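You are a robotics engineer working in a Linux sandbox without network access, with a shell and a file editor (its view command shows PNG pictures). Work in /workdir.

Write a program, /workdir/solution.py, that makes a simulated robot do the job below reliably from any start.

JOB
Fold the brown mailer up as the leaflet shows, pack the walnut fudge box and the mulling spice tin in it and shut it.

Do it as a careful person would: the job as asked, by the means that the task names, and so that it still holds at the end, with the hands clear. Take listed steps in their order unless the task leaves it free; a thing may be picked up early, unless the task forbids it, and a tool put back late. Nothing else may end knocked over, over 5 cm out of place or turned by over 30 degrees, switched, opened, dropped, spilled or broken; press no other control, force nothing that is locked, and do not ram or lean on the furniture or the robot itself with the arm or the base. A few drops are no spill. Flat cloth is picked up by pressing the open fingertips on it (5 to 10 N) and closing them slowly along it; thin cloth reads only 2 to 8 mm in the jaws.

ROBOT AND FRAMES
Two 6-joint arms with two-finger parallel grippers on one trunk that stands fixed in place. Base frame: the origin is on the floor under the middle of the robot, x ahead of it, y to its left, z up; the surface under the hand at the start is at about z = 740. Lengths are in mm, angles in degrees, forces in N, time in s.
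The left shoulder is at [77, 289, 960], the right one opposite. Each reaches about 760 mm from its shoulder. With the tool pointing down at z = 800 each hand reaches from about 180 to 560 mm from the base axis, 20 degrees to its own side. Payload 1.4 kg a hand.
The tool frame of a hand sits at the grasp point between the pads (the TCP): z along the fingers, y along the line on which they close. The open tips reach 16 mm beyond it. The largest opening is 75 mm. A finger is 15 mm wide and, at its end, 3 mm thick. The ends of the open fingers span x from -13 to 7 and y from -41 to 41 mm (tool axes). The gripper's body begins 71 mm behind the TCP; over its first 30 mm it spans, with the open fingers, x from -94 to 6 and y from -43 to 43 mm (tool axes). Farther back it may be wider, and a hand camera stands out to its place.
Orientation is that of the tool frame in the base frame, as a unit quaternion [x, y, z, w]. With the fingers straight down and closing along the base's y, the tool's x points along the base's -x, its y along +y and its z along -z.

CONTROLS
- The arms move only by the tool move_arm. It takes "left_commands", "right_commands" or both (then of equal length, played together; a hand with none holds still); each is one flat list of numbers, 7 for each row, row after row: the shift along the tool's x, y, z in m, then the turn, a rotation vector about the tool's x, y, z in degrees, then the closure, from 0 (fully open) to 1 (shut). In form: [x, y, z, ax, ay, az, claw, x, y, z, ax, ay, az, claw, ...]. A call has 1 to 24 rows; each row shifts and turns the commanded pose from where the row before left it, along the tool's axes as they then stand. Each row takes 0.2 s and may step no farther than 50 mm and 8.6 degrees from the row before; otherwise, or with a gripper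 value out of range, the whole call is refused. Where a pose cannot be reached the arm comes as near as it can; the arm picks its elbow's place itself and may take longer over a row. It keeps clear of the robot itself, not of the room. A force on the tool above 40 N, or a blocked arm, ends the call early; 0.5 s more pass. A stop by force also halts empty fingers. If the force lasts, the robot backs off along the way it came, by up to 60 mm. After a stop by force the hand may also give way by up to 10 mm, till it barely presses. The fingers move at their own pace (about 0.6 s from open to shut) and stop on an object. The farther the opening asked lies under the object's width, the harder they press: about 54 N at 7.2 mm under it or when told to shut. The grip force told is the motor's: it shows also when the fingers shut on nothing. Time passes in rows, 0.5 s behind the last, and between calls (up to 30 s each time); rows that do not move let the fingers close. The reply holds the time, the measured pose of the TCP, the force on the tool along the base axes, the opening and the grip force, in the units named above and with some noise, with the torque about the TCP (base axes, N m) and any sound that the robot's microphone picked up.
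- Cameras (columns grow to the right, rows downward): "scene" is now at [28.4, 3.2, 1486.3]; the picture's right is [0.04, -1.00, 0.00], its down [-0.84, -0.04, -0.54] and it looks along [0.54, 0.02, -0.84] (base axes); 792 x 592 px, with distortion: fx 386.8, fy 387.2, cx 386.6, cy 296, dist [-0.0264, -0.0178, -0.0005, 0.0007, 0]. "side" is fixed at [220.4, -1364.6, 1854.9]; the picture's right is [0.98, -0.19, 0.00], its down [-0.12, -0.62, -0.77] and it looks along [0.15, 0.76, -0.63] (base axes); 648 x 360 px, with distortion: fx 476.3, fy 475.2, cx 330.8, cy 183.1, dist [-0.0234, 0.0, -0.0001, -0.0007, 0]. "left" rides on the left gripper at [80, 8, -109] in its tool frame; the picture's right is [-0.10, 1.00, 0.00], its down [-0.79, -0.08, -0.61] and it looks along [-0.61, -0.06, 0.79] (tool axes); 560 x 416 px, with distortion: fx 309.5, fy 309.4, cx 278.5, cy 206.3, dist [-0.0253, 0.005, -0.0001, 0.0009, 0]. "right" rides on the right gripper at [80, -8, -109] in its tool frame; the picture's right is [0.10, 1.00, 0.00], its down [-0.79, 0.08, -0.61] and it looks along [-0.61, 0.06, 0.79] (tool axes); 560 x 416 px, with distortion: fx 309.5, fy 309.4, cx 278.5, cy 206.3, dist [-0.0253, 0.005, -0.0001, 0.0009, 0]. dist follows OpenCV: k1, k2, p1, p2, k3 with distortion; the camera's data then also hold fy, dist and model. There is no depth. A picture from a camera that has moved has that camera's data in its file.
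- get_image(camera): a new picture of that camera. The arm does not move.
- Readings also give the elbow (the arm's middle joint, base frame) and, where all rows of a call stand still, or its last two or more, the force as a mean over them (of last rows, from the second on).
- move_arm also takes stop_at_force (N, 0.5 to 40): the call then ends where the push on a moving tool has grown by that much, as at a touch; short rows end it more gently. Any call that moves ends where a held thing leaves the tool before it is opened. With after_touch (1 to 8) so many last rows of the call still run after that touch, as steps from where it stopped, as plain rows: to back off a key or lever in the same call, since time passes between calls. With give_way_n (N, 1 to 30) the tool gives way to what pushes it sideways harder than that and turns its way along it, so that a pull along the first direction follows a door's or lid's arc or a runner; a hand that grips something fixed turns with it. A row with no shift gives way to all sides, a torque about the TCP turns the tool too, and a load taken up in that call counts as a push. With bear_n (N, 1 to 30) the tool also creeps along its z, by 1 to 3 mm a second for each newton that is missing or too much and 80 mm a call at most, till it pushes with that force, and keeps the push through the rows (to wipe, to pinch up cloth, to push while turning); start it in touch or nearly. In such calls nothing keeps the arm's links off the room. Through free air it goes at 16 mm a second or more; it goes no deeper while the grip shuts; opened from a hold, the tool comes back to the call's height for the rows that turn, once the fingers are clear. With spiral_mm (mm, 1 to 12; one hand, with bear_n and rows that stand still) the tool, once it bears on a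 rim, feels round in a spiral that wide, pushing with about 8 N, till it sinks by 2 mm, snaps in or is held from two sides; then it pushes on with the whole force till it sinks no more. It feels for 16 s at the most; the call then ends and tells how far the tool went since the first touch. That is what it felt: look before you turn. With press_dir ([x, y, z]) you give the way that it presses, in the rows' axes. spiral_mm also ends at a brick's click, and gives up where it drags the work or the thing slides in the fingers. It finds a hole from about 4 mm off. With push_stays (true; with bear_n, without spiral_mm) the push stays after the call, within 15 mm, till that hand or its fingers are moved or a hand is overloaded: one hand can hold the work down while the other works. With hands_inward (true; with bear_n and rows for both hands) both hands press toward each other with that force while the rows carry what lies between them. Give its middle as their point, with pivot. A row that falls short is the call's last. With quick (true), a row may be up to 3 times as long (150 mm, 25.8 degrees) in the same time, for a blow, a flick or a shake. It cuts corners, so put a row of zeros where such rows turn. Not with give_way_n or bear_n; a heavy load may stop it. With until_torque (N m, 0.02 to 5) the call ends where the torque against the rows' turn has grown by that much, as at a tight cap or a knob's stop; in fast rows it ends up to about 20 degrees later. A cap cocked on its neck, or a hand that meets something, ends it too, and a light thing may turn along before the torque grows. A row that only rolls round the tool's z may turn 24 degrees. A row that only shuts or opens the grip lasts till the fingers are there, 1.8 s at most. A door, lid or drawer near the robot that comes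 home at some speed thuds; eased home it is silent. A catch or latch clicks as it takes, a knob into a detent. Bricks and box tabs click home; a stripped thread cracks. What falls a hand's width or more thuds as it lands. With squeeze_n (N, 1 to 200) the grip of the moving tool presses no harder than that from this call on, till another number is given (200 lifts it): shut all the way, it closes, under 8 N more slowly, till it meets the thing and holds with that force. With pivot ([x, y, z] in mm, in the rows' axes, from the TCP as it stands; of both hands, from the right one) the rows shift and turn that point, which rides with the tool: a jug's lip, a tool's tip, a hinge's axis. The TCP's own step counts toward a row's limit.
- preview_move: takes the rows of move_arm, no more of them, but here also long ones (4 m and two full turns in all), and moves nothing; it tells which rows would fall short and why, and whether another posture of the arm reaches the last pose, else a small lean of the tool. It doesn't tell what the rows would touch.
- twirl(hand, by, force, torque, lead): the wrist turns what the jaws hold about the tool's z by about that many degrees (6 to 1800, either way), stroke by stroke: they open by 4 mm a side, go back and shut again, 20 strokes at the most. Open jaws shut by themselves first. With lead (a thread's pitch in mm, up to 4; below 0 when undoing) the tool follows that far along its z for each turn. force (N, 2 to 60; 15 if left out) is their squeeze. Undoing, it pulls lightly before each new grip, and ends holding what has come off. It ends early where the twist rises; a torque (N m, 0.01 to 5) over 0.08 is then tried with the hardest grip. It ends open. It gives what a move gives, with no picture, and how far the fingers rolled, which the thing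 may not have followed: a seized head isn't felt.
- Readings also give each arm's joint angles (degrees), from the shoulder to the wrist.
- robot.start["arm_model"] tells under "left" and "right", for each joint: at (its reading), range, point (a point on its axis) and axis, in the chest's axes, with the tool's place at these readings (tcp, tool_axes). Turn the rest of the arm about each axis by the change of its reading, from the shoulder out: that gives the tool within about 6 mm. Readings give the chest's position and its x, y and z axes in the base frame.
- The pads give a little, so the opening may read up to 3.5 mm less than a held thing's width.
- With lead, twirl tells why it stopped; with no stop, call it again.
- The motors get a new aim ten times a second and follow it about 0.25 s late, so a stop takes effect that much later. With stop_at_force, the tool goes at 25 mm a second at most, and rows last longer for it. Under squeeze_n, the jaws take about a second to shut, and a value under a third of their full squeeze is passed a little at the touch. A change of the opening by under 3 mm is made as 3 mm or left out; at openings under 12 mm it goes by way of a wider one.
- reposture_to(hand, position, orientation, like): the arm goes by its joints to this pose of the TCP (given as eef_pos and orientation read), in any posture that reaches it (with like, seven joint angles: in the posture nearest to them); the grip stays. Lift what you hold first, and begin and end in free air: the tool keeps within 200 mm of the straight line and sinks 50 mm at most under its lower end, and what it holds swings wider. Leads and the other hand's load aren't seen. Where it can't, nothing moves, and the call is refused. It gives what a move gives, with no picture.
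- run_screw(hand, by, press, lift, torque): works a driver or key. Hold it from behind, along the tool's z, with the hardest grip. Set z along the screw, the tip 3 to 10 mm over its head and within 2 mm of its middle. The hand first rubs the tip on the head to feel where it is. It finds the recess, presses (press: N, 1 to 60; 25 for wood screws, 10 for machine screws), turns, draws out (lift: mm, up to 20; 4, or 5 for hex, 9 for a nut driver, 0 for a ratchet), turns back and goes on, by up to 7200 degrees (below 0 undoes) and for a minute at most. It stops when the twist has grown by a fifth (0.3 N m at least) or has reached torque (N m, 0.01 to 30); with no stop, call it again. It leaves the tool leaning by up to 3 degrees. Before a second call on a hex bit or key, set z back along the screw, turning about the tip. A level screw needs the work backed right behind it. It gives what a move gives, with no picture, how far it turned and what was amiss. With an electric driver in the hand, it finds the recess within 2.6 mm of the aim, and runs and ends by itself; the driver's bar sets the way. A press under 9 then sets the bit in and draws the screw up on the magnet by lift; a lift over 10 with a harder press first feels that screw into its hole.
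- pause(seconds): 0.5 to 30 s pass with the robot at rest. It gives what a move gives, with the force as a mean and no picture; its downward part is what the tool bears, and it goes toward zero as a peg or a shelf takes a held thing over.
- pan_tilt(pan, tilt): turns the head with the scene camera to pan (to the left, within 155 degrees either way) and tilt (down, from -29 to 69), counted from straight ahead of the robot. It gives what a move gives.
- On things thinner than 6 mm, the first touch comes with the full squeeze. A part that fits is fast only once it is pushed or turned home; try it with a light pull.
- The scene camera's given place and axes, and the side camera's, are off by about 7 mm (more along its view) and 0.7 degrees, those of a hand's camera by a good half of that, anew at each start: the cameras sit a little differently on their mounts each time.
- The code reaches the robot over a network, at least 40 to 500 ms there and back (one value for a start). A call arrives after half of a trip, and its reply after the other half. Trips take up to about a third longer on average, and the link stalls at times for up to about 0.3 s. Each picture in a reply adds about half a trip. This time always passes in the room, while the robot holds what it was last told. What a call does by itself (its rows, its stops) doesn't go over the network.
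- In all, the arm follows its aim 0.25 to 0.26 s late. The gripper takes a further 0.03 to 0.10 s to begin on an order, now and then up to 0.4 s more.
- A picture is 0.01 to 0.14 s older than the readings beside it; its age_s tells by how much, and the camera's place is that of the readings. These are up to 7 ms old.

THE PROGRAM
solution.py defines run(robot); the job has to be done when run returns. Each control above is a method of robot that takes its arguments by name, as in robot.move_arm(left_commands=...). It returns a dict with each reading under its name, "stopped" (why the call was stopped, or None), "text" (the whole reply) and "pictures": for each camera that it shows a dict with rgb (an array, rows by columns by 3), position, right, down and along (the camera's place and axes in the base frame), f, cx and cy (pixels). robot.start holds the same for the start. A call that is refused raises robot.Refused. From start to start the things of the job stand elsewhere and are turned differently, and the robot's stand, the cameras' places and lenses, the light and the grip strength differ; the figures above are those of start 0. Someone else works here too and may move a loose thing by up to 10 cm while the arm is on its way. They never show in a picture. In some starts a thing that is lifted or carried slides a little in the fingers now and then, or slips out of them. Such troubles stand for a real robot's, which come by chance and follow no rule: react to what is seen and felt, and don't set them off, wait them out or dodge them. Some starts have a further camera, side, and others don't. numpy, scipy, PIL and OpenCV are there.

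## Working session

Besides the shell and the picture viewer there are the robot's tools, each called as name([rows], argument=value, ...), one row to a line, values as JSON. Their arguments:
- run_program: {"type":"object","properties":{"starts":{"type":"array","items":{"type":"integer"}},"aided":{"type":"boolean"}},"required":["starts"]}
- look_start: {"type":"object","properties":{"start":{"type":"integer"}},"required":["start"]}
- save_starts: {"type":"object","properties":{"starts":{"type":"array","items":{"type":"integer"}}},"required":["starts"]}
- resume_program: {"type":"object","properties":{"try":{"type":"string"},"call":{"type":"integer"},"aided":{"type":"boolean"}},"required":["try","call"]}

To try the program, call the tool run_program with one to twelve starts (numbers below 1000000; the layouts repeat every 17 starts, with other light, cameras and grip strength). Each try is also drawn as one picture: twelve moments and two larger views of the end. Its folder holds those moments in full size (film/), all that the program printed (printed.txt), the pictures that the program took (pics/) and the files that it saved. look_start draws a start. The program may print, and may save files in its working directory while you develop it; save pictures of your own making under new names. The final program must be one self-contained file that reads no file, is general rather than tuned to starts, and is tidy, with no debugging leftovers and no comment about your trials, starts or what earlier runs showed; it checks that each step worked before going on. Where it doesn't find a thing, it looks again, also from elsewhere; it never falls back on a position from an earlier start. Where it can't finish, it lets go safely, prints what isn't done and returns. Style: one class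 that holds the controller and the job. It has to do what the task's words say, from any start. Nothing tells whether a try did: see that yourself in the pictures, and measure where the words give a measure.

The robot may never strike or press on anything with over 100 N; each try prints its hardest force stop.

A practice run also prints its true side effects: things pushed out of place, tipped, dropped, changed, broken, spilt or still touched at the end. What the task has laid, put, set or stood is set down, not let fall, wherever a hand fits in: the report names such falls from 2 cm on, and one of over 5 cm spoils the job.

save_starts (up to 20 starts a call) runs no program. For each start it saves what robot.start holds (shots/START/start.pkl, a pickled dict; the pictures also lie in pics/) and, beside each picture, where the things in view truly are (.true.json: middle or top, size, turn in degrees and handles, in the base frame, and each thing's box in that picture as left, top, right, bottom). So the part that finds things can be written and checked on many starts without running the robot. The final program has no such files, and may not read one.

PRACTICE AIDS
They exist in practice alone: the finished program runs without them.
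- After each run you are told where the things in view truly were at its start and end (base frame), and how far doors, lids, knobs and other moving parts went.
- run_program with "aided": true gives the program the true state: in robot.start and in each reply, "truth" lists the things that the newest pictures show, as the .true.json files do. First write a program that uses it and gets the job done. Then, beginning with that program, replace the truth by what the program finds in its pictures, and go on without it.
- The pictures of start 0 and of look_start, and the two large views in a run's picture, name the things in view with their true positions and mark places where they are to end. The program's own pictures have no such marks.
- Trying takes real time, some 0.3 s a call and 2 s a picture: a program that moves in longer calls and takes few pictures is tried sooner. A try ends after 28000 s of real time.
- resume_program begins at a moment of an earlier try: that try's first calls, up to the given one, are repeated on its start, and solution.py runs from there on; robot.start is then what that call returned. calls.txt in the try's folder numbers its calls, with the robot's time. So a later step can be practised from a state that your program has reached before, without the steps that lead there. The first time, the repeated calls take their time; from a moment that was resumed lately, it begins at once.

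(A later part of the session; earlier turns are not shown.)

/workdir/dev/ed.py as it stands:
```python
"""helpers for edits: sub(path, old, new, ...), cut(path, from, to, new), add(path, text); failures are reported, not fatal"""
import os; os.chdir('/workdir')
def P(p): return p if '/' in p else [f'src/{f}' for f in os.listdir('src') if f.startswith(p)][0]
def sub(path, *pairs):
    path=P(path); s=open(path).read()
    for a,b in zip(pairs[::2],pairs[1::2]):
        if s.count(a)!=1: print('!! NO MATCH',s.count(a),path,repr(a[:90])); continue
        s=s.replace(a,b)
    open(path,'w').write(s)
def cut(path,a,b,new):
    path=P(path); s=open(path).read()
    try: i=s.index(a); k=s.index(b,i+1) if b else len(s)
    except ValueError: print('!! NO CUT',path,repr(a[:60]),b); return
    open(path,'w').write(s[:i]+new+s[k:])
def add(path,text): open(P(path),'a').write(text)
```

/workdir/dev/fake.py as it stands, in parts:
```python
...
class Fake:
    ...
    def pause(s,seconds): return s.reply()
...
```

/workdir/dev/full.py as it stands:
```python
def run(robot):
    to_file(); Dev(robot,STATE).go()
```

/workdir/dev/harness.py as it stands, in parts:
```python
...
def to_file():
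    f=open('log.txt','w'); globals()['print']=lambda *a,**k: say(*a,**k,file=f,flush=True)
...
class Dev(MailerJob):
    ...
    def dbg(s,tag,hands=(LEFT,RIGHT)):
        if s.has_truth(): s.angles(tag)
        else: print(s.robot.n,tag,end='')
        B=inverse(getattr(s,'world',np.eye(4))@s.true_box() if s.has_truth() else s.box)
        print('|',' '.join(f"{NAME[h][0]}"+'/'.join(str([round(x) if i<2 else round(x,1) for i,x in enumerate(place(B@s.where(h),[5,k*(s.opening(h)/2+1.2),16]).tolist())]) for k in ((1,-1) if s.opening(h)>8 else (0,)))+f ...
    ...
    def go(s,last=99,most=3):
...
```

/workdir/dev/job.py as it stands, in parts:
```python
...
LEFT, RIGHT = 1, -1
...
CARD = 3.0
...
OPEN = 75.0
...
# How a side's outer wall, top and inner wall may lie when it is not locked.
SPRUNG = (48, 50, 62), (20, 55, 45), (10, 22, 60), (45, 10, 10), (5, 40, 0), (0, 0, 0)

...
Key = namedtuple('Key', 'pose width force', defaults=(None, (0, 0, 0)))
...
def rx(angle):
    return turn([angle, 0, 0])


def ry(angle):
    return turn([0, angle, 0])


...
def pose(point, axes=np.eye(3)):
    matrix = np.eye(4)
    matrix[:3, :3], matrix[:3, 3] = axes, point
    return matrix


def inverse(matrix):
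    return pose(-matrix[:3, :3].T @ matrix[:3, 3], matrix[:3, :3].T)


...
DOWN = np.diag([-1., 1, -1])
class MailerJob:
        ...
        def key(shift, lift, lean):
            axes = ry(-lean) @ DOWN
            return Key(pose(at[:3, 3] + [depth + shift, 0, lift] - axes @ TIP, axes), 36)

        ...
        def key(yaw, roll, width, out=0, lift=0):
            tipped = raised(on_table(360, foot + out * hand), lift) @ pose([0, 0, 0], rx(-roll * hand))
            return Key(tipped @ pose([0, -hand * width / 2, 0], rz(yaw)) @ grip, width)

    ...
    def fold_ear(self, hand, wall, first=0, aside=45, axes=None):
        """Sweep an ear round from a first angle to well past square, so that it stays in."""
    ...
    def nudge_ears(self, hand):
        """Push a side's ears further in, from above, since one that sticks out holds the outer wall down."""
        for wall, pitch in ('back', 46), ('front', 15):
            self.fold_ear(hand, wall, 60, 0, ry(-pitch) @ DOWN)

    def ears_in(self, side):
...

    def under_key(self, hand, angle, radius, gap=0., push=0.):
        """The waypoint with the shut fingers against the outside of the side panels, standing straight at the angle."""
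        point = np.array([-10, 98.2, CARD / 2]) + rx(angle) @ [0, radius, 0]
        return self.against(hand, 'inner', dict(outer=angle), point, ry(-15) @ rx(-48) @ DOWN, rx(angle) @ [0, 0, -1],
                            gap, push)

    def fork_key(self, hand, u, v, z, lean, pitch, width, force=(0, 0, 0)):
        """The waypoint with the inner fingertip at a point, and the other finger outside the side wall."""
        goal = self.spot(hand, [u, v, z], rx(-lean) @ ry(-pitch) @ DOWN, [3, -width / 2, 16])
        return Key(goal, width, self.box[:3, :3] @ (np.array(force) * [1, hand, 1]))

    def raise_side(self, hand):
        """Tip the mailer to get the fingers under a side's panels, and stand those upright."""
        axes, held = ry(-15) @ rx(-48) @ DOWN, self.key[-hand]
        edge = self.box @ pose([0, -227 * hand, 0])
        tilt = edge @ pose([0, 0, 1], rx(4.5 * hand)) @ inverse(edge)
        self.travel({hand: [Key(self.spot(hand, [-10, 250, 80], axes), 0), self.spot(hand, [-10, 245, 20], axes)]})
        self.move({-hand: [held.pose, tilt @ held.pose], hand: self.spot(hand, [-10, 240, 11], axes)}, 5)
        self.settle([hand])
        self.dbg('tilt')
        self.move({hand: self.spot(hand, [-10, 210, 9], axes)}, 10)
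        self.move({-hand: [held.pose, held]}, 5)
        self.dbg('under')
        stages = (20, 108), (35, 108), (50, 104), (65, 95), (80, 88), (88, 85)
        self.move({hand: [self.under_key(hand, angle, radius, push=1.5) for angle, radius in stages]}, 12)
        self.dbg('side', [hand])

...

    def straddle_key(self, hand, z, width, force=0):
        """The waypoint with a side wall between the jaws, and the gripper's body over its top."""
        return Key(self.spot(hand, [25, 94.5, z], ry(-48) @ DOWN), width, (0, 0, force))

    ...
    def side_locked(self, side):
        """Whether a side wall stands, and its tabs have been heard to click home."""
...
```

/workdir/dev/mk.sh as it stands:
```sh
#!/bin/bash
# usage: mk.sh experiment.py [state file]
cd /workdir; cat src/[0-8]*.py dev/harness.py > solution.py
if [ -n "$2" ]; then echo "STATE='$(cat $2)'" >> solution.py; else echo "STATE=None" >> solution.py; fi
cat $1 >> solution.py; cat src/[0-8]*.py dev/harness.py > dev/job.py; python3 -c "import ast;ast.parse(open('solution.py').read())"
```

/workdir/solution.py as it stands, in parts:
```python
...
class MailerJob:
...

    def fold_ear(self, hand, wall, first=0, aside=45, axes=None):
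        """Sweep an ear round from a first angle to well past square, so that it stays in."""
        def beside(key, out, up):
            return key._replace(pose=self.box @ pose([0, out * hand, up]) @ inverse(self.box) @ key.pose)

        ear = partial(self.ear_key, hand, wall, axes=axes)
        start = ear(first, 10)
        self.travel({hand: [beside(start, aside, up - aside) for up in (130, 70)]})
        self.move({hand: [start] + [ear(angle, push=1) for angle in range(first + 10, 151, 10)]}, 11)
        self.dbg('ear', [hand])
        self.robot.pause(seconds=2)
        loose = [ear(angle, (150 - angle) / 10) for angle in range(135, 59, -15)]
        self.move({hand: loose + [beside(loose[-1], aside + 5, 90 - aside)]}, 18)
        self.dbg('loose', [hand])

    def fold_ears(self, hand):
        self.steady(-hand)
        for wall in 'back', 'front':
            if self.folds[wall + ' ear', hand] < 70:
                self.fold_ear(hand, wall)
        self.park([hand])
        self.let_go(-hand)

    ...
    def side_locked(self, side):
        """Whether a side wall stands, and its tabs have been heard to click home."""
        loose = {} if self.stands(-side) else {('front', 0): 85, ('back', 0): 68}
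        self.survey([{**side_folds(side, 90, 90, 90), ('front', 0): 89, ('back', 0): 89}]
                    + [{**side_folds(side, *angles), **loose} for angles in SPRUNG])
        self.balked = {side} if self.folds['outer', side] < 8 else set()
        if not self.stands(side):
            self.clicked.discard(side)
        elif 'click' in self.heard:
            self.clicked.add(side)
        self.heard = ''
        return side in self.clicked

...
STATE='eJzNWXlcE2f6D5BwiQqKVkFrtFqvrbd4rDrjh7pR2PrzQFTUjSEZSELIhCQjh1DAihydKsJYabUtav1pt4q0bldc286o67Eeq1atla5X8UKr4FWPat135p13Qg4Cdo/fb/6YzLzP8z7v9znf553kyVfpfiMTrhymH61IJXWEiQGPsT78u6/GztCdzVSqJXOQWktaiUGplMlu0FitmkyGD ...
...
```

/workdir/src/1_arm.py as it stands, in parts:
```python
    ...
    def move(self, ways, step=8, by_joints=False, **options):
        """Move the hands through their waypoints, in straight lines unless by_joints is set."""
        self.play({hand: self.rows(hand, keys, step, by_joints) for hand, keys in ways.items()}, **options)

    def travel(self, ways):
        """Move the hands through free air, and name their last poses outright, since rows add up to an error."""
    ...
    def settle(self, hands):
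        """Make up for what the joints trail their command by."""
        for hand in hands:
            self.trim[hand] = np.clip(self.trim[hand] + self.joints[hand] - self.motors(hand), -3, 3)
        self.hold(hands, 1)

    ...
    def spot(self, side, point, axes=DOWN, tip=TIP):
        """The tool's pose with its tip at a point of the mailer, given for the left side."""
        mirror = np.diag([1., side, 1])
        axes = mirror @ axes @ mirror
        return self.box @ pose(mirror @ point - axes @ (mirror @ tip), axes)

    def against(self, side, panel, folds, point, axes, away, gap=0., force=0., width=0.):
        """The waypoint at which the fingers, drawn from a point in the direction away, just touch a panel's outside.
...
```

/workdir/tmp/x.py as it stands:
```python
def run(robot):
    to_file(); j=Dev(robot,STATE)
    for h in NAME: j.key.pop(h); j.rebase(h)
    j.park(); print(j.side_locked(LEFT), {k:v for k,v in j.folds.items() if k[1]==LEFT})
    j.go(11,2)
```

```bash
cd /workdir; cat > /tmp/e.py <<'E'
from ed import *
sub('6', '''        """Tip the mailer to get the fingers under a side's panels, and stand those upright."""
''','''        """Tip the mailer to get the fingers under a side's panels, and stand those upright.

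        If they are bent already, the fingers take a tighter arc, so as not to slip off their end."""
''',
'''        stages = (20, 108), (35, 108), (50, 104), (65, 95), (80, 88), (88, 85)
''', '''        arc = [(45, 82), (65, 82)] if self.folds['top', hand] > 30 else [(20, 108), (35, 108), (50, 104), (65, 95)]
        stages = *arc, (80, 88), (88, 85)
''')
E
cd dev; PYTHONPATH=.:$PYTHONPATH python3 /tmp/e.py; cd ..
dev/mk.sh tmp/x.py runs/089_start131/state_9.txt
```

```text
(no output)
```

resume_program(try="088_start131", call=453, aided=true)

```text
start 131: the program ran to its end; ended at 961 s after 76 calls; force stops 0; side effects: none; picture: runs/096_start131/film.png
truly, at the start (base frame, mm): brown mailer middle [325.0, 164.0, 741.0], turned -85.0 degrees; walnut fudge box middle [372.0, 461.0, 750.0], turned -97.0 degrees; brown mailer inside top [329.0, 165.0, 743.0], turned -85.0 degrees; mulling spice tin middle [345.0, -169.0, 749.0], turned -118.0 degrees; brown mailer right front ear middle [247.0, 36.0, 741.0], turned to -0.0 degrees (shut 90.0, open 0.0); brown mailer right outer wall middle [336.0, 35.0, 741.0], turned to -0.0 degrees (shut 90.0, open 0.0); brown mailer right wall top middle [339.0, 0.0, 741.0], turned to 0.0 degrees (shut 90.0, open 0.0); brown mailer right inner wall middle [342.0, -34.0, 741.0], turned to 0.0 degrees (shut 90.0, open 0.0); brown mailer front wall middle [235.0, 157.0, 741.0], turned to 0.0 degrees (shut 90.0, open 0.0); brown mailer right back ear middle [424.0, 51.0, 741.0], turned to 0.0 degrees (shut 90.0, open 0.0); brown mailer left wall top middle [311.0, 329.0, 741.0], turned to 0.0 degrees (shut 90.0, open 0.0); brown mailer left inner wall middle [308.0, 363.0, 741.0], turned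 to 0.0 degrees (shut 90.0, open 0.0); brown mailer back wall middle [415.0, 172.0, 741.0], turned to -0.0 degrees (shut 90.0, open 0.0); brown mailer left outer wall middle [314.0, 294.0, 741.0], turned to -0.0 degrees (shut 90.0, open 0.0); brown mailer left front ear middle [226.0, 277.0, 741.0], turned to -0.0 degrees (shut 90.0, open 0.0); brown mailer left back ear middle [403.0, 293.0, 741.0], turned to 0.0 degrees (shut 90.0, open 0.0)
truly, at the end (base frame, mm): brown mailer middle [399.0, -4.0, 741.0], turned -90.0 degrees; walnut fudge box middle [372.0, 461.0, 750.0], turned -97.0 degrees; brown mailer inside top [403.0, -4.0, 743.0], turned -90.0 degrees; mulling spice tin middle [355.0, -373.0, 749.0], turned -180.0 degrees; teal t-shirt middle [556.0, -429.0, 774.0], its own corners (two of the hem, then the upper outer ends) [[557.0, -498.0, 742.0], [557.0, -441.0, 741.0], [650.0, -401.0, 741.0], [475.0, -488.0, 745.0]], the middle of its top edge [562.0, -338.0, 741.0], 21% lying open; brown mailer left inner wall middle [400.0, 144.0, 780.0], turned to 19.2 degrees (shut 90.0, open 0.0); brown mailer right lid wing middle [467.0, -114.0, 862.0], turned to -7.6 degrees (shut 90.0, open 0.0); brown mailer left wall top middle [400.0, 157.0, 748.0], turned to 91.8 degrees (shut 90.0, open 0.0); brown mailer right wall top middle [398.0, -99.0, 805.0], turned to 89.7 degrees (shut 90.0, open 0.0); brown mailer right outer wall middle [398.0, -102.0, 773.0], turned to 89.6 degrees (shut 90.0, open 0.0); brown mailer right inner wall middle [398.0, -95.0, 774.0], turned to 89.7 degrees (shut 90.0, open 0.0); brown mailer left lid wing middle [469.0, 106.0, 862.0], turned to -9.3 degrees (shut 90.0, open 0.0); brown mailer left outer wall middle [400.0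, 126.0, 743.0], turned to 2.6 degrees (shut 90.0, open 0.0); brown mailer left front ear middle [366.0, 91.0, 772.0], turned to 90.2 degrees (shut 90.0, open 0.0); brown mailer left back ear middle [433.0, 90.0, 773.0], turned to 92.0 degrees (shut 90.0, open 0.0)
truly, parts that move: brown mailer right front ear turns from 90 (shut) to 0 (open) degrees: -0 at the start, -0 to -0 on the way, -0 at the end; brown mailer right outer wall turns from 90 (shut) to 0 (open) degrees: -0 at the start, -0 to 89.6 on the way, 89.6 at the end; brown mailer right wall top turns from 90 (shut) to 0 (open) degrees: 0 at the start, 0 to 89.7 on the way, 89.7 at the end; brown mailer right inner wall turns from 90 (shut) to 0 (open) degrees: 0 at the start, 0 to 89.7 on the way, 89.7 at the end; brown mailer front wall turns from 90 (shut) to 0 (open) degrees: 0 at the start, 0 to 90.3 on the way, 89.5 at the end; brown mailer right back ear turns from 90 (shut) to 0 (open) degrees: 0 at the start, 0 to 0 on the way, 0 at the end; brown mailer left wall top turns from 90 (shut) to 0 (open) degrees: 0 at the start, 0 to 157.7 on the way, 91.8 at the end; brown mailer left inner wall turns from 90 (shut) to 0 (open) degrees: 0 at the start, -0.7 to 44.2 on the way, 19.2 at the end
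LOG  done 9 t 960.9
```

```bash
cd /workdir; cut -c1-200 runs/096_start131/log.txt
```

```text
322 true box[400, -1, 0, 0] lbe=85 lfe=71 llw=-9 low=5 lwt=40 riw=90 rlw=-8 row=90 rwt=90 survey 0.88 off[ 1.2  1.5 -0.1] front=89 back=89 feL=88 feR=88 beL=88 beR=88 outerL=5 outerR=90
False {('front ear', 1): 88, ('back ear', 1): 88, ('outer', 1): 5, ('top', 1): 40, ('inner', 1): 0, ('wing', 1): 0.0}
## lock the left side wall
   refit 0.68 shift [ 0.  -0.   0.1] off[ 1.3  1.5 -0. ]
334 ear bw=90 fw=90 lbe=168 lfe=89 lid=-2 | l[40,60,21.1] F[-3,2,1] w0 g46
336 loose lbe=96 lfe=71 | l[38,143,106.5] F[0,0,-2] w0 g46
339 ear lfe=154 | l[-32,71,18.8] F[2,-1,1] w0 g46
341 loose lbe=85 lfe=90 | l[-40,143,108.1] F[0,0,-2] w0 g46
345 tilt box[397, -2, 0, 4] | l[-11,243,10.0] F[1,0,0] w0 g46 r[-58,-49,33.4] F[1,0,-1] w2 g30
347 under box[398, -3, 0, 0] | l[-13,214,6.1] F[2,1,0] w0 g46 r[-57,-46,20.1] F[1,0,10] w2 g31
348 side liw=8 low=34 lwt=90 | l[-11,108,85.1] F[0,2,0] w0 g46
349 bent lbe=97 lfe=97 low=6 lwt=145 | l[2,102,32.6]/[1,55,64.0] F[-2,0,2] w54 g0
351 low lbe=104 lfe=104 liw=11 low=0 lwt=157 | l[24,106,16.9]/[24,72,18.2] F[0,2,2] w32 g0
352 risen lbe=101 lfe=101 liw=8 | l[23,101,24.0]/[23,82,24.6] F[0,0,-2] w17 g1
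353 shut box[400, 0, -1, 1] lbe=91 lfe=91 liw=44 low=-4 lwt=124 | l[23,93,27.1] F[0,-3,1] w2 g60
lock the left side wall: the side wall is not in the jaws
   drift left [-2.9, -1.9, -4.8, -0.5, -0.8, 0.8] left 1.0
   drift right [-7.0, 2.0, 14.3, -2.9, -1.8, -0.5] left 0.6
364 true box[396, -6, 1, 0] lbe=95 liw=20 low=4 lwt=92 survey 0.66 off[0.9 1.1 1. ] outerL=20
   refit 0.55 shift [ 0.4 -4.3  1.7] off[ 1.3 -1.4  2.7]
379 bent box[402, -1, -2, 0] liw=26 lwt=132 | l[-8,100,31.5]/[-6,54,60.9] F[2,1,-1] w52 g0
381 low lbe=102 lfe=102 liw=28 low=1 lwt=142 | l[14,106,17.4]/[16,71,18.7] F[1,0,2] w32 g0
382 risen lbe=94 lfe=94 lwt=135 | l[15,105,25.3]/[16,86,25.5] F[0,0,1] w16 g0
383 shut bw=88 lbe=92 lfe=92 liw=19 lwt=92 | l[19,94,27.3] F[0,-1,1] w2 g60
lock the left side wall: the side wall is not in the jaws
   drift left [-4.7, 0.2, -0.3, -0.1, -0.5, 0.6] left 0.8
   drift right [-8.0, 1.4, 12.3, -3.0, -0.8, -0.3] left 1.1
394 true box[399, -4, 0, 0] survey 0.66 off[0.8 0.8 0.4]
GAVE UP
LOG 1:1 2:1 3:1 4:1 5:1 6:1 7:1 8:1 9:1 t 960.9
```

```bash
cd /workdir; cat > /tmp/e.py <<'E'
from ed import *
cut('6', "    def under_key(self", "    def fork_key(self", '''    def under_key(self, hand, angle, radius):
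        """The waypoint with the shut fingers against the outside of the side panels, standing straight at the angle."""
        point = np.array([-10, 98.2, CARD / 2]) + rx(angle) @ [0, radius, 0]
        return self.against(hand, 'inner' if radius > 63 else 'outer', dict(outer=angle), point,
                            ry(-15) @ rx(-48) @ DOWN, rx(angle) @ [0, 0, -1], force=1.5)

''')
cut('6', "    def raise_side(self", "    def straddle_key(self", '''    def raise_side(self, hand, depth, stages):
        """Tip the mailer to get the fingers under a side's panels, and stand those upright by angles and radii."""
        axes, held = ry(-15) @ rx(-48) @ DOWN, self.key[-hand]
        edge = self.box @ pose([0, -227 * hand, 0])
        tilt = edge @ pose([0, 0, 1], rx(4.5 * hand)) @ inverse(edge)
        self.travel({hand: [Key(self.spot(hand, [-10, 250, 80], axes), 0), self.spot(hand, [-10, 245, 20], axes)]})
        self.move({-hand: [held.pose, tilt @ held.pose], hand: self.spot(hand, [-10, 240, 11], axes)}, 5)
        self.settle([hand])
        self.dbg('tilt')
        self.move({hand: self.spot(hand, [-10, 240 - depth, 9], axes)}, 10)
        self.move({-hand: [held.pose, held]}, 5)
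        self.dbg('under')
        self.move({hand: [self.under_key(hand, *stage) for stage in stages]}, 12)
        self.dbg('side', [hand])

    def bend_side(self, hand):
        """Bend the inner wall over with one finger, while the other keeps the outer wall upright.

        A side that is bent but still down is raised by its outer wall; one that has sprung open is caught."""
        stages = [(0, 58, 84, 45, 32, 59), (0, 55, 71, 38, 35, 57), (0, 56, 60, 32, 35, 53)]
        if self.folds['top', hand] < 20:
            self.raise_side(hand, 30, [(20, 108), (35, 108), (50, 104), (65, 95), (80, 88), (88, 85)])
            stages = [(-5, 88, 97, 48, 20, 25), (0, 68.5, 98, 48, 28, 47), *stages]
        elif self.folds['outer', hand] < 8:
            self.raise_side(hand, 92, [(angle, 50) for angle in range(30, 91, 15)])
            stages = [(-5, 96, 74, 48, 20, 24), (0, 63, 95, 50, 28, 66), *stages]
        else:
            self.travel({hand: [self.fork_key(hand, 0, 175, z, 55, 25, OPEN) for z in (160, 95)]})
            self.move({hand: [self.fork_key(hand, 0, v, z, 55, 25, OPEN)
                              for v, z in ((140, 73), (107, 73), (90, 92))]}, 10)
            stages = [(0, 63, 95, 50, 28, 72), *stages]
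        self.move({hand: [self.fork_key(hand, *stage) for stage in stages]}, 7, squeeze_n=200)
        self.dbg('bent', [hand])

''')
sub('0', "(45, 10, 10), (5, 40, 0), (0, 0, 0)", "(45, 10, 10), (5, 40, 0), (3, 90, 10), (0, 0, 0)")
E
cd dev; PYTHONPATH=.:$PYTHONPATH python3 /tmp/e.py; cd ..
dev/mk.sh tmp/x.py runs/089_start131/state_9.txt
```

```text
(no output)
```

resume_program(try="088_start131", call=453, aided=true)

```text
start 131: the program ran to its end; ended at 933 s after 68 calls; force stops 0; side effects: none; picture: runs/097_start131/film.png
truly, at the start (base frame, mm): brown mailer middle [325.0, 164.0, 741.0], turned -85.0 degrees; walnut fudge box middle [372.0, 461.0, 750.0], turned -97.0 degrees; brown mailer inside top [329.0, 165.0, 743.0], turned -85.0 degrees; mulling spice tin middle [345.0, -169.0, 749.0], turned -118.0 degrees; brown mailer right front ear middle [247.0, 36.0, 741.0], turned to -0.0 degrees (shut 90.0, open 0.0); brown mailer right outer wall middle [336.0, 35.0, 741.0], turned to -0.0 degrees (shut 90.0, open 0.0); brown mailer right wall top middle [339.0, 0.0, 741.0], turned to 0.0 degrees (shut 90.0, open 0.0); brown mailer right inner wall middle [342.0, -34.0, 741.0], turned to 0.0 degrees (shut 90.0, open 0.0); brown mailer front wall middle [235.0, 157.0, 741.0], turned to 0.0 degrees (shut 90.0, open 0.0); brown mailer right back ear middle [424.0, 51.0, 741.0], turned to 0.0 degrees (shut 90.0, open 0.0); brown mailer left wall top middle [311.0, 329.0, 741.0], turned to 0.0 degrees (shut 90.0, open 0.0); brown mailer left inner wall middle [308.0, 363.0, 741.0], turned to 0.0 degrees (shut 90.0, open 0.0); brown mailer back wall middle [415.0, 172.0, 741.0], turned to -0.0 degrees (shut 90.0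, open 0.0); brown mailer left outer wall middle [314.0, 294.0, 741.0], turned to -0.0 degrees (shut 90.0, open 0.0); brown mailer left front ear middle [226.0, 277.0, 741.0], turned to -0.0 degrees (shut 90.0, open 0.0); brown mailer left back ear middle [403.0, 293.0, 741.0], turned to 0.0 degrees (shut 90.0, open 0.0)
truly, at the end (base frame, mm): brown mailer middle [402.0, 1.0, 741.0], turned -90.0 degrees; walnut fudge box middle [372.0, 461.0, 750.0], turned -97.0 degrees; brown mailer inside top [406.0, 1.0, 743.0], turned -90.0 degrees; mulling spice tin middle [355.0, -373.0, 749.0], turned -180.0 degrees; teal t-shirt middle [556.0, -429.0, 774.0], its own corners (two of the hem, then the upper outer ends) [[557.0, -498.0, 742.0], [557.0, -441.0, 741.0], [650.0, -401.0, 741.0], [475.0, -488.0, 745.0]], the middle of its top edge [562.0, -338.0, 741.0], 21% lying open; brown mailer right lid wing middle [467.0, -109.0, 862.0], turned to -7.6 degrees (shut 90.0, open 0.0); brown mailer right wall top middle [401.0, -94.0, 804.0], turned to 92.9 degrees (shut 90.0, open 0.0); brown mailer right outer wall middle [401.0, -97.0, 773.0], turned to 89.6 degrees (shut 90.0, open 0.0); brown mailer left lid wing middle [469.0, 111.0, 862.0], turned to -9.3 degrees (shut 90.0, open 0.0); brown mailer right inner wall middle [401.0, -90.0, 773.0], turned to 86.4 degrees (shut 90.0, open 0.0); brown mailer left wall top middle [403.0, 96.0, 805.0], turned to 89.4 degrees (shut 90.0, open 0.0); brown mailer left front ear middle [370.0, 97.0, 772.0], turned to 89.5 degrees (shut 90.0, open 0.0); brown mailer left outer wall middle [403.0, 100.0, 773.0], turned to 89.6 degrees (shut 90.0, open 0.0); brown mailer left inner wall middle [403.0, 93.0, 774.0], turned to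 89.9 degrees (shut 90.0, open 0.0); brown mailer left back ear middle [436.0, 96.0, 772.0], turned to 89.5 degrees (shut 90.0, open 0.0)
truly, parts that move: brown mailer right front ear turns from 90 (shut) to 0 (open) degrees: -0 at the start, -0 to -0 on the way, -0 at the end; brown mailer right outer wall turns from 90 (shut) to 0 (open) degrees: -0 at the start, -0 to 90.4 on the way, 89.6 at the end; brown mailer right wall top turns from 90 (shut) to 0 (open) degrees: 0 at the start, 0 to 94.1 on the way, 92.9 at the end; brown mailer right inner wall turns from 90 (shut) to 0 (open) degrees: 0 at the start, 0 to 89.8 on the way, 86.4 at the end; brown mailer front wall turns from 90 (shut) to 0 (open) degrees: 0 at the start, 0 to 90.3 on the way, 89.4 at the end; brown mailer right back ear turns from 90 (shut) to 0 (open) degrees: 0 at the start, 0 to 0 on the way, 0 at the end; brown mailer left wall top turns from 90 (shut) to 0 (open) degrees: 0 at the start, 0 to 99.4 on the way, 89.4 at the end; brown mailer left inner wall turns from 90 (shut) to 0 (open) degrees: 0 at the start, -0.7 to 103.3 on the way, 89.9 at the end
LOG  done 11 t 933.4
```

```bash
cd /workdir; cut -c1-200 runs/097_start131/log.txt
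```

```text
322 true box[400, -1, 0, 0] lbe=85 lfe=71 llw=-9 low=5 lwt=40 riw=90 rlw=-8 row=90 rwt=90 survey 0.88 off[ 1.2  1.5 -0.1] front=89 back=89 feL=88 feR=88 beL=88 beR=88 outerL=5 outerR=90
False {('front ear', 1): 88, ('back ear', 1): 88, ('outer', 1): 5, ('top', 1): 40, ('inner', 1): 0, ('wing', 1): 0.0}
## lock the left side wall
   refit 0.67 shift [-0.3  0.1 -0.1] off[ 0.9  1.6 -0.2]
334 ear bw=90 fw=90 lbe=167 lfe=89 lid=-2 | l[40,61,20.7] F[-2,2,1] w0 g46
336 loose lbe=96 lfe=71 | l[37,143,106.1] F[0,0,-2] w0 g46
339 ear lfe=155 | l[-33,71,18.6] F[-1,2,1] w0 g46
341 loose lbe=86 lfe=91 | l[-40,143,107.7] F[-1,0,-1] w0 g46
345 tilt box[398, -2, 0, 4] | l[-11,243,10.1] F[0,0,2] w0 g47 r[-58,-50,33.6] F[1,0,-1] w2 g30
347 under box[400, -2, 0, 0] liw=2 low=18 lwt=48 | l[-15,151,4.6] F[-2,0,1] w0 g46 r[-58,-47,20.0] F[0,0,10] w2 g31
348 side lbe=89 low=82 lwt=41 | l[-17,105,49.0] F[2,2,-2] w0 g46
349 bent lbe=91 liw=8 low=90 lwt=86 | l[0,102,34.3]/[0,55,65.0] F[-1,0,1] w53 g0
351 low liw=54 lwt=99 | l[19,100,16.8]/[19,66,19.3] F[-2,0,2] w32 g1
352 risen liw=76 lwt=89 | l[16,99,21.2]/[17,76,22.6] F[-1,1,1] w21 g32
353 shut liw=103 lwt=77 | l[20,100,22.5]/[19,89,22.6] F[0,-1,-1] w9 g57
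  [355] heard: click, click
355 pressed liw=100 lwt=80 | l[21,100,16.2]/[21,88,16.4] F[-3,0,8] w10 g5
356 pressed liw=95 lwt=85 | l[22,98,14.4]/[22,86,14.6] F[-5,-1,25] w10 g5
359 off liw=93 | l[20,120,92.5]/[21,74,92.8] F[-1,1,-1] w44 g0
366 true  survey 0.91 off[1.8 1.3 0.8] outerL=90
== 10: call 367 t=908.8 cpu=6
## press the side walls home
374 seated  | l[-17,94,66.8] F[-1,0,18] w0 g46 r[-17,-91,67.0] F[-4,-2,24] w0 g4
378 seated box[401, 0, -1, 0] liw=90 lwt=89 riw=86 rwt=94 | l[-19,89,66.5] F[-2,3,22] w0 g46 r[-16,-91,64.5] F[-6,-4,24] w0 g3
384 true  survey 0.89 off[ 1.8  1.6 -0.2]
385 true  survey 0.89 off[ 1.6  1.6 -0. ]
== 11: call 386 t=933.4 cpu=9
LOG 1:1 2:1 3:1 4:1 5:1 6:1 7:1 8:1 9:1 10:1 11:1 t 933.4
```

```bash
cd /workdir; cat > /tmp/e.py <<'E'
from ed import *
sub('6', '''            self.fold_ear(hand, wall, 60, 0, ry(-pitch) @ DOWN)
''','''            if self.folds[wall, 0] > 80:
                self.fold_ear(hand, wall, 60, 0, ry(-pitch) @ DOWN)
''')
E
cd dev; PYTHONPATH=.:$PYTHONPATH python3 /tmp/e.py; cd ..
sed -i 's/j.go(11,2)/j.go(10,2)/' tmp/x.py; dev/mk.sh tmp/x.py runs/089_start131/state_9.txt
```

```text
(no output)
```

resume_program(try="088_start131", call=386, aided=true)

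```text
start 131: the program ran to its end; ended at 806 s after 53 calls; force stops 0; side effects: none; picture: runs/098_start131/film.png
truly, at the start (base frame, mm): brown mailer middle [325.0, 164.0, 741.0], turned -85.0 degrees; walnut fudge box middle [372.0, 461.0, 750.0], turned -97.0 degrees; brown mailer inside top [329.0, 165.0, 743.0], turned -85.0 degrees; mulling spice tin middle [345.0, -169.0, 749.0], turned -118.0 degrees; brown mailer right front ear middle [247.0, 36.0, 741.0], turned to -0.0 degrees (shut 90.0, open 0.0); brown mailer right outer wall middle [336.0, 35.0, 741.0], turned to -0.0 degrees (shut 90.0, open 0.0); brown mailer right wall top middle [339.0, 0.0, 741.0], turned to 0.0 degrees (shut 90.0, open 0.0); brown mailer right inner wall middle [342.0, -34.0, 741.0], turned to 0.0 degrees (shut 90.0, open 0.0); brown mailer front wall middle [235.0, 157.0, 741.0], turned to 0.0 degrees (shut 90.0, open 0.0); brown mailer right back ear middle [424.0, 51.0, 741.0], turned to 0.0 degrees (shut 90.0, open 0.0); brown mailer left wall top middle [311.0, 329.0, 741.0], turned to 0.0 degrees (shut 90.0, open 0.0); brown mailer left inner wall middle [308.0, 363.0, 741.0], turned to 0.0 degrees (shut 90.0, open 0.0); brown mailer back wall middle [415.0, 172.0, 741.0], turned to -0.0 degrees (shut 90.0, open 0.0); brown mailer left outer wall middle [314.0, 294.0, 741.0], turned to -0.0 degrees (shut 90.0, open 0.0); brown mailer left front ear middle [226.0, 277.0, 741.0], turned to -0.0 degrees (shut 90.0, open 0.0); brown mailer left back ear middle [403.0, 293.0, 741.0], turned to 0.0 degrees (shut 90.0, open 0.0)
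truly, at the end (base frame, mm): brown mailer middle [403.0, 1.0, 741.0], turned -90.0 degrees; walnut fudge box middle [372.0, 461.0, 750.0], turned -97.0 degrees; brown mailer inside top [407.0, 1.0, 743.0], turned -90.0 degrees; mulling spice tin middle [355.0, -373.0, 749.0], turned -180.0 degrees; teal t-shirt middle [556.0, -429.0, 774.0], its own corners (two of the hem, then the upper outer ends) [[557.0, -498.0, 742.0], [557.0, -441.0, 741.0], [650.0, -401.0, 741.0], [475.0, -488.0, 745.0]], the middle of its top edge [562.0, -338.0, 741.0], 21% lying open; brown mailer right lid wing middle [469.0, -109.0, 862.0], turned to -7.6 degrees (shut 90.0, open 0.0); brown mailer right wall top middle [403.0, -94.0, 805.0], turned to 89.7 degrees (shut 90.0, open 0.0); brown mailer right outer wall middle [403.0, -97.0, 773.0], turned to 89.6 degrees (shut 90.0, open 0.0); brown mailer left lid wing middle [471.0, 111.0, 862.0], turned to -9.3 degrees (shut 90.0, open 0.0); brown mailer right inner wall middle [403.0, -90.0, 774.0], turned to 89.6 degrees (shut 90.0, open 0.0); brown mailer left wall top middle [404.0, 96.0, 805.0], turned to 89.6 degrees (shut 90.0, open 0.0); brown mailer left front ear middle [370.0, 96.0, 772.0], turned to 89.5 degrees (shut 90.0, open 0.0); brown mailer left outer wall middle [404.0, 100.0, 773.0], turned to 89.6 degrees (shut 90.0, open 0.0); brown mailer left inner wall middle [404.0, 92.0, 774.0], turned to 89.8 degrees (shut 90.0, open 0.0); brown mailer left back ear middle [437.0, 96.0, 772.0], turned to 89.5 degrees (shut 90.0, open 0.0)
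truly, parts that move: brown mailer right front ear turns from 90 (shut) to 0 (open) degrees: -0 at the start, -0 to -0 on the way, -0 at the end; brown mailer right outer wall turns from 90 (shut) to 0 (open) degrees: -0 at the start, -0 to 89.6 on the way, 89.6 at the end; brown mailer right wall top turns from 90 (shut) to 0 (open) degrees: 0 at the start, 0 to 89.8 on the way, 89.7 at the end; brown mailer right inner wall turns from 90 (shut) to 0 (open) degrees: 0 at the start, 0 to 89.6 on the way, 89.6 at the end; brown mailer front wall turns from 90 (shut) to 0 (open) degrees: 0 at the start, 0 to 90.3 on the way, 89.1 at the end; brown mailer right back ear turns from 90 (shut) to 0 (open) degrees: 0 at the start, 0 to 0 on the way, 0 at the end; brown mailer left wall top turns from 90 (shut) to 0 (open) degrees: 0 at the start, 0 to 99.3 on the way, 89.6 at the end; brown mailer left inner wall turns from 90 (shut) to 0 (open) degrees: 0 at the start, -0.1 to 100 on the way, 89.8 at the end
LOG  done 10 t 805.6
```

```bash
cd /workdir; cut -c1-160 runs/098_start131/log.txt; cat > tmp/x.py <<'E'
def run(robot):
    to_file(); j=Dev(robot,STATE)
    print(j.side_locked(RIGHT), j.balked)
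    j.go(9,2)
E
dev/mk.sh tmp/x.py runs/089_start131/state_8.txt
```

```text
322 true box[396, 2, 4, 0] lbe=85 lfe=75 llw=-9 riw=90 rlw=-8 row=90 rwt=90 survey 0.90 off[1.6 1.9 0.5] front=89 back=89 feL=88 feR=88 beL=88 beR=88 outerR=90
False {('front ear', 1): 88, ('back ear', 1): 88, ('outer', 1): 0, ('top', 1): 0, ('inner', 1): 0, ('wing', 1): 0.0}
## lock the left side wall
   refit 0.70 shift [-1.2 -2.3  0.1] off[0.7 1.6 0.1]
336 ear box[399, 1, 0, 0] bw=90 fw=90 lbe=165 lfe=89 lid=-2 | l[39,59,20.3] F[-2,2,1] w0 g46
338 loose lbe=95 lfe=71 | l[35,143,104.9] F[1,0,-2] w0 g46
341 ear lfe=156 | l[-33,73,19.1] F[0,1,1] w0 g46
343 loose lbe=92 lfe=91 | l[-40,144,108.8] F[0,0,0] w0 g46
347 tilt box[402, -2, 0, 4] | l[-18,244,9.1] F[0,0,0] w0 g46 r[-59,-47,34.1] F[-1,0,-2] w2 g32
349 under box[403, -2, -1, 1] liw=4 low=8 lwt=4 | l[-23,213,6.5] F[-1,0,0] w0 g46 r[-58,-45,20.8] F[2,2,8] w2 g31
350 side low=82 | l[-21,108,85.4] F[0,2,0] w0 g46
351 bent liw=11 low=90 lwt=83 | l[-4,100,34.6]/[-3,54,65.0] F[-1,0,0] w52 g1
353 low liw=55 lwt=99 | l[12,102,18.2]/[14,67,20.8] F[1,-1,2] w33 g0
  [354] stopped in row 6 (left hand): the held thing left the tool
355 risen box[402, 0, 0, 0] lbe=90 liw=100 lwt=80 | l[17,105,25.2]/[17,86,25.4] F[0,-1,-1] w17 g0
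  [356] heard: click, click
356 shut  | l[17,100,25.4]/[17,89,25.5] F[0,-1,-1] w9 g60
358 pressed  | l[20,100,17.1]/[20,88,17.2] F[-3,0,8] w10 g5
359 pressed liw=96 lwt=84 | l[21,99,15.2]/[21,87,15.4] F[-2,1,16] w10 g5
360 pressed liw=91 lwt=90 | l[20,98,13.8]/[20,86,13.9] F[-2,1,24] w10 g5
363 off  | l[19,118,96.2]/[19,72,96.5] F[0,0,-1] w44 g0
370 true  survey 0.92 off[1.7 1.4 0.1] outerL=90
== 10: call 371 t=805.6 cpu=6
LOG 1:1 2:1 3:1 4:1 5:1 6:1 7:1 8:1 9:1 10:1 t 805.6
```

resume_program(try="089_start131", call=272, aided=true)

```text
start 131: the program ran to its end; ended at 602 s after 53 calls; force stops 0; side effects: none; picture: runs/099_start131/film.png
truly, at the start (base frame, mm): brown mailer middle [325.0, 164.0, 741.0], turned -85.0 degrees; walnut fudge box middle [372.0, 461.0, 750.0], turned -97.0 degrees; brown mailer inside top [329.0, 165.0, 743.0], turned -85.0 degrees; mulling spice tin middle [345.0, -169.0, 749.0], turned -118.0 degrees; brown mailer right front ear middle [247.0, 36.0, 741.0], turned to -0.0 degrees (shut 90.0, open 0.0); brown mailer right outer wall middle [336.0, 35.0, 741.0], turned to -0.0 degrees (shut 90.0, open 0.0); brown mailer right wall top middle [339.0, 0.0, 741.0], turned to 0.0 degrees (shut 90.0, open 0.0); brown mailer right inner wall middle [342.0, -34.0, 741.0], turned to 0.0 degrees (shut 90.0, open 0.0); brown mailer front wall middle [235.0, 157.0, 741.0], turned to 0.0 degrees (shut 90.0, open 0.0); brown mailer right back ear middle [424.0, 51.0, 741.0], turned to 0.0 degrees (shut 90.0, open 0.0); brown mailer left wall top middle [311.0, 329.0, 741.0], turned to 0.0 degrees (shut 90.0, open 0.0); brown mailer left inner wall middle [308.0, 363.0, 741.0], turned to 0.0 degrees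 (shut 90.0, open 0.0); brown mailer back wall middle [415.0, 172.0, 741.0], turned to -0.0 degrees (shut 90.0, open 0.0); brown mailer left outer wall middle [314.0, 294.0, 741.0], turned to -0.0 degrees (shut 90.0, open 0.0); brown mailer left front ear middle [226.0, 277.0, 741.0], turned to -0.0 degrees (shut 90.0, open 0.0); brown mailer left back ear middle [403.0, 293.0, 741.0], turned to 0.0 degrees (shut 90.0, open 0.0)
truly, at the end (base frame, mm): brown mailer middle [405.0, 2.0, 741.0], turned -85.0 degrees; walnut fudge box middle [372.0, 461.0, 750.0], turned -97.0 degrees; brown mailer inside top [409.0, 2.0, 743.0], turned -85.0 degrees; mulling spice tin middle [348.0, -374.0, 749.0], turned 180.0 degrees; teal t-shirt middle [556.0, -429.0, 774.0], its own corners (two of the hem, then the upper outer ends) [[557.0, -498.0, 742.0], [557.0, -441.0, 741.0], [650.0, -401.0, 741.0], [475.0, -488.0, 745.0]], the middle of its top edge [562.0, -338.0, 741.0], 21% lying open; brown mailer left inner wall middle [388.0, 200.0, 743.0], turned to 0.0 degrees (shut 90.0, open 0.0); brown mailer left wall top middle [391.0, 166.0, 742.0], turned to 1.1 degrees (shut 90.0, open 0.0); brown mailer left lid wing middle [455.0, 117.0, 863.0], turned to -5.0 degrees (shut 90.0, open 0.0); brown mailer right wall top middle [414.0, -93.0, 805.0], turned to 88.0 degrees (shut 90.0, open 0.0); brown mailer right front ear middle [380.0, -96.0, 773.0], turned to 89.5 degrees (shut 90.0, open 0.0); brown mailer right lid wing middle [477.0, -102.0, 863.0], turned to -10.9 degrees (shut 90.0, open 0.0); brown mailer left outer wall middle [394.0, 131.0, 742.0], turned to 0.5 degrees (shut 90.0, open 0.0); brown mailer right outer wall middle [414.0, -96.0, 773.0], turned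 to 89.6 degrees (shut 90.0, open 0.0); brown mailer left front ear middle [363.0, 95.0, 773.0], turned to 87.4 degrees (shut 90.0, open 0.0); brown mailer right inner wall middle [413.0, -89.0, 774.0], turned to 91.3 degrees (shut 90.0, open 0.0); brown mailer left back ear middle [429.0, 103.0, 771.0], turned to 82.4 degrees (shut 90.0, open 0.0)
truly, parts that move: brown mailer right front ear turns from 90 (shut) to 0 (open) degrees: -0 at the start, -11.1 to 161 on the way, 89.5 at the end; brown mailer right outer wall turns from 90 (shut) to 0 (open) degrees: -0 at the start, -0.1 to 91.3 on the way, 89.6 at the end; brown mailer right wall top turns from 90 (shut) to 0 (open) degrees: 0 at the start, 0 to 89.4 on the way, 88 at the end; brown mailer right inner wall turns from 90 (shut) to 0 (open) degrees: 0 at the start, 0 to 111.7 on the way, 91.3 at the end; brown mailer front wall turns from 90 (shut) to 0 (open) degrees: 0 at the start, 0 to 141.5 on the way, 84.5 at the end; brown mailer right back ear turns from 90 (shut) to 0 (open) degrees: 0 at the start, -2.1 to 156.4 on the way, 89.5 at the end; brown mailer left wall top turns from 90 (shut) to 0 (open) degrees: 0 at the start, 0 to 4.7 on the way, 1.1 at the end; brown mailer left inner wall turns from 90 (shut) to 0 (open) degrees: 0 at the start, 0 to 0 on the way, 0 at the end
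LOG  done 9 t 601.8
```

```bash
cd /workdir; cut -c1-160 runs/099_start131/log.txt
```

```text
273 true box[400, 1, 0, 0] lbe=82 lfe=88 rbe=88 rfe=90 rlw=-11 survey 0.78 off[0.2 1.3 0.1] front=85 back=68 feL=88 feR=88 beL=88 beR=88
False {-1}
## lock the right side wall
   refit 0.66 shift [-0.1 -1.1  0.2] off[0.  1.2 0.3]
285 ear bw=61 fw=86 rfe=157 | r[-36,-67,20.0] F[0,-2,-1] w0 g4
287 loose rfe=92 | r[-44,-140,105.1] F[0,0,-1] w0 g4
291 tilt box[398, 2, 0, 5] fw=82 low=3 | l[-59,51,32.2] F[0,-2,-1] w2 g32 r[-12,-240,9.0] F[2,-1,-2] w0 g4
293 under box[398, 5, 0, 0] fw=87 riw=4 row=7 rwt=4 | l[-59,46,19.4] F[1,4,18] w2 g31 r[-10,-215,5.1] F[-1,-1,2] w0 g5
294 side row=83 | r[-12,-106,86.4] F[0,-1,0] w0 g4
295 bent rbe=98 rfe=105 riw=53 row=91 rwt=44 | r[1,-53,67.1]/[1,-98,36.5] F[-4,-6,6] w52 g2
303 clamped box[401, 5, 0, 0] fw=85 lbe=91 llw=-5 low=0 rfe=93 | l[35,93,32.9] F[0,0,0] w2 g31
304 propped bw=92 rbe=90 rwt=46 | l[24,91,18.1] F[4,-2,12] w2 g32
305 eased bw=86 | l[26,93,21.1] F[-1,0,2] w2 g31
307 low box[401, 6, 2, 0] rfe=89 riw=67 row=89 rwt=89 | r[18,-68,20.3]/[17,-103,18.0] F[-2,-1,2] w33 g1
  [308] stopped in row 6 (right hand): the held thing left the tool
309 risen box[405, 1, 5, 0] lbe=86 riw=109 rwt=70 | r[10,-83,26.2]/[8,-102,26.0] F[0,-1,0] w16 g0
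310 shut box[405, 3, 4, 0] riw=112 | r[10,-90,26.0]/[10,-101,26.1] F[-1,0,2] w9 g60
  [312] heard: click, click
312 pressed riw=100 rwt=80 | r[12,-89,20.0]/[12,-101,20.0] F[-3,0,12] w10 g7
313 pressed  | r[14,-87,18.1]/[13,-100,17.9] F[1,-1,19] w10 g8
314 pressed riw=94 rwt=87 | r[13,-87,16.1]/[12,-100,16.0] F[-3,0,25] w10 g9
317 off riw=91 | r[13,-73,96.9]/[9,-119,96.3] F[0,0,-1] w44 g0
324 true lbe=82 survey 0.89 off[2.  1.5 0.6] front=89 back=89 outerR=90
== 9: call 325 t=601.8 cpu=6
LOG 1:1 2:1 3:1 4:1 5:1 6:1 7:1 8:1 9:1 t 601.8
```

```bash
cd /workdir; cat > /tmp/e.py <<'E'
from ed import *
cut('6', "    def fold_ear(self", "    def fold_ears(self", '''    def fold_ear(self, hand, wall, first=0, out=45, up=25, axes=None):
        """Come in to an ear from so far out and up, and sweep it round well past square, so that it stays in."""
        def beside(key, farther, higher):
            shift = pose([0, (out + farther) * hand, up + higher])
            return key._replace(pose=self.box @ shift @ inverse(self.box) @ key.pose)

        ear = partial(self.ear_key, hand, wall, axes=axes)
        start = ear(first, 10)
        self.travel({hand: [beside(start, 0, 60), beside(start, 0, 0)]})
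        self.move({hand: [start] + [ear(angle, push=1) for angle in range(first + 10, 151, 10)]}, 11)
        self.dbg('ear', [hand])
        self.robot.pause(seconds=2)
        loose = [ear(angle, (150 - angle) / 10) for angle in range(135, 59, -15)]
        self.move({hand: loose + [beside(loose[-1], 5, 20)]}, 18)
        self.dbg('loose', [hand])

''')
sub('6', "self.fold_ear(hand, wall, 60, 0, ry(-pitch) @ DOWN)", "self.fold_ear(hand, wall, first=60, out=0, up=70, axes=ry(-pitch) @ DOWN)",
 '''        """Whether a side wall stands, and its tabs have been heard to click home."""
''','''        """Whether a side wall stands, and its tabs have been heard to click home. One that is still down has balked."""
''')
E
cd dev; PYTHONPATH=.:$PYTHONPATH python3 /tmp/e.py; cd ..; dev/mk.sh dev/full.py; cd dev; timeout 500 python3 dry.py 4 2>&1 | tail -6 | cut -c1-200; python3 final.py; cd ..; diff tmp/solution_088.py solution.py | grep -c '^[<>]'; cp -r src src_100; cp solution.py tmp/solution_100.py
```

```text
4 | survey 0.99  | survey 0.99  | survey 0.99  | survey 0.99  | survey 0.99  back=65 | survey 0.99  | survey 0.99  | survey 0.97  front=87 | survey 0.97  front=92 back=64 feL=88 beL=88 | survey 0.97  
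1657 lines
68
```

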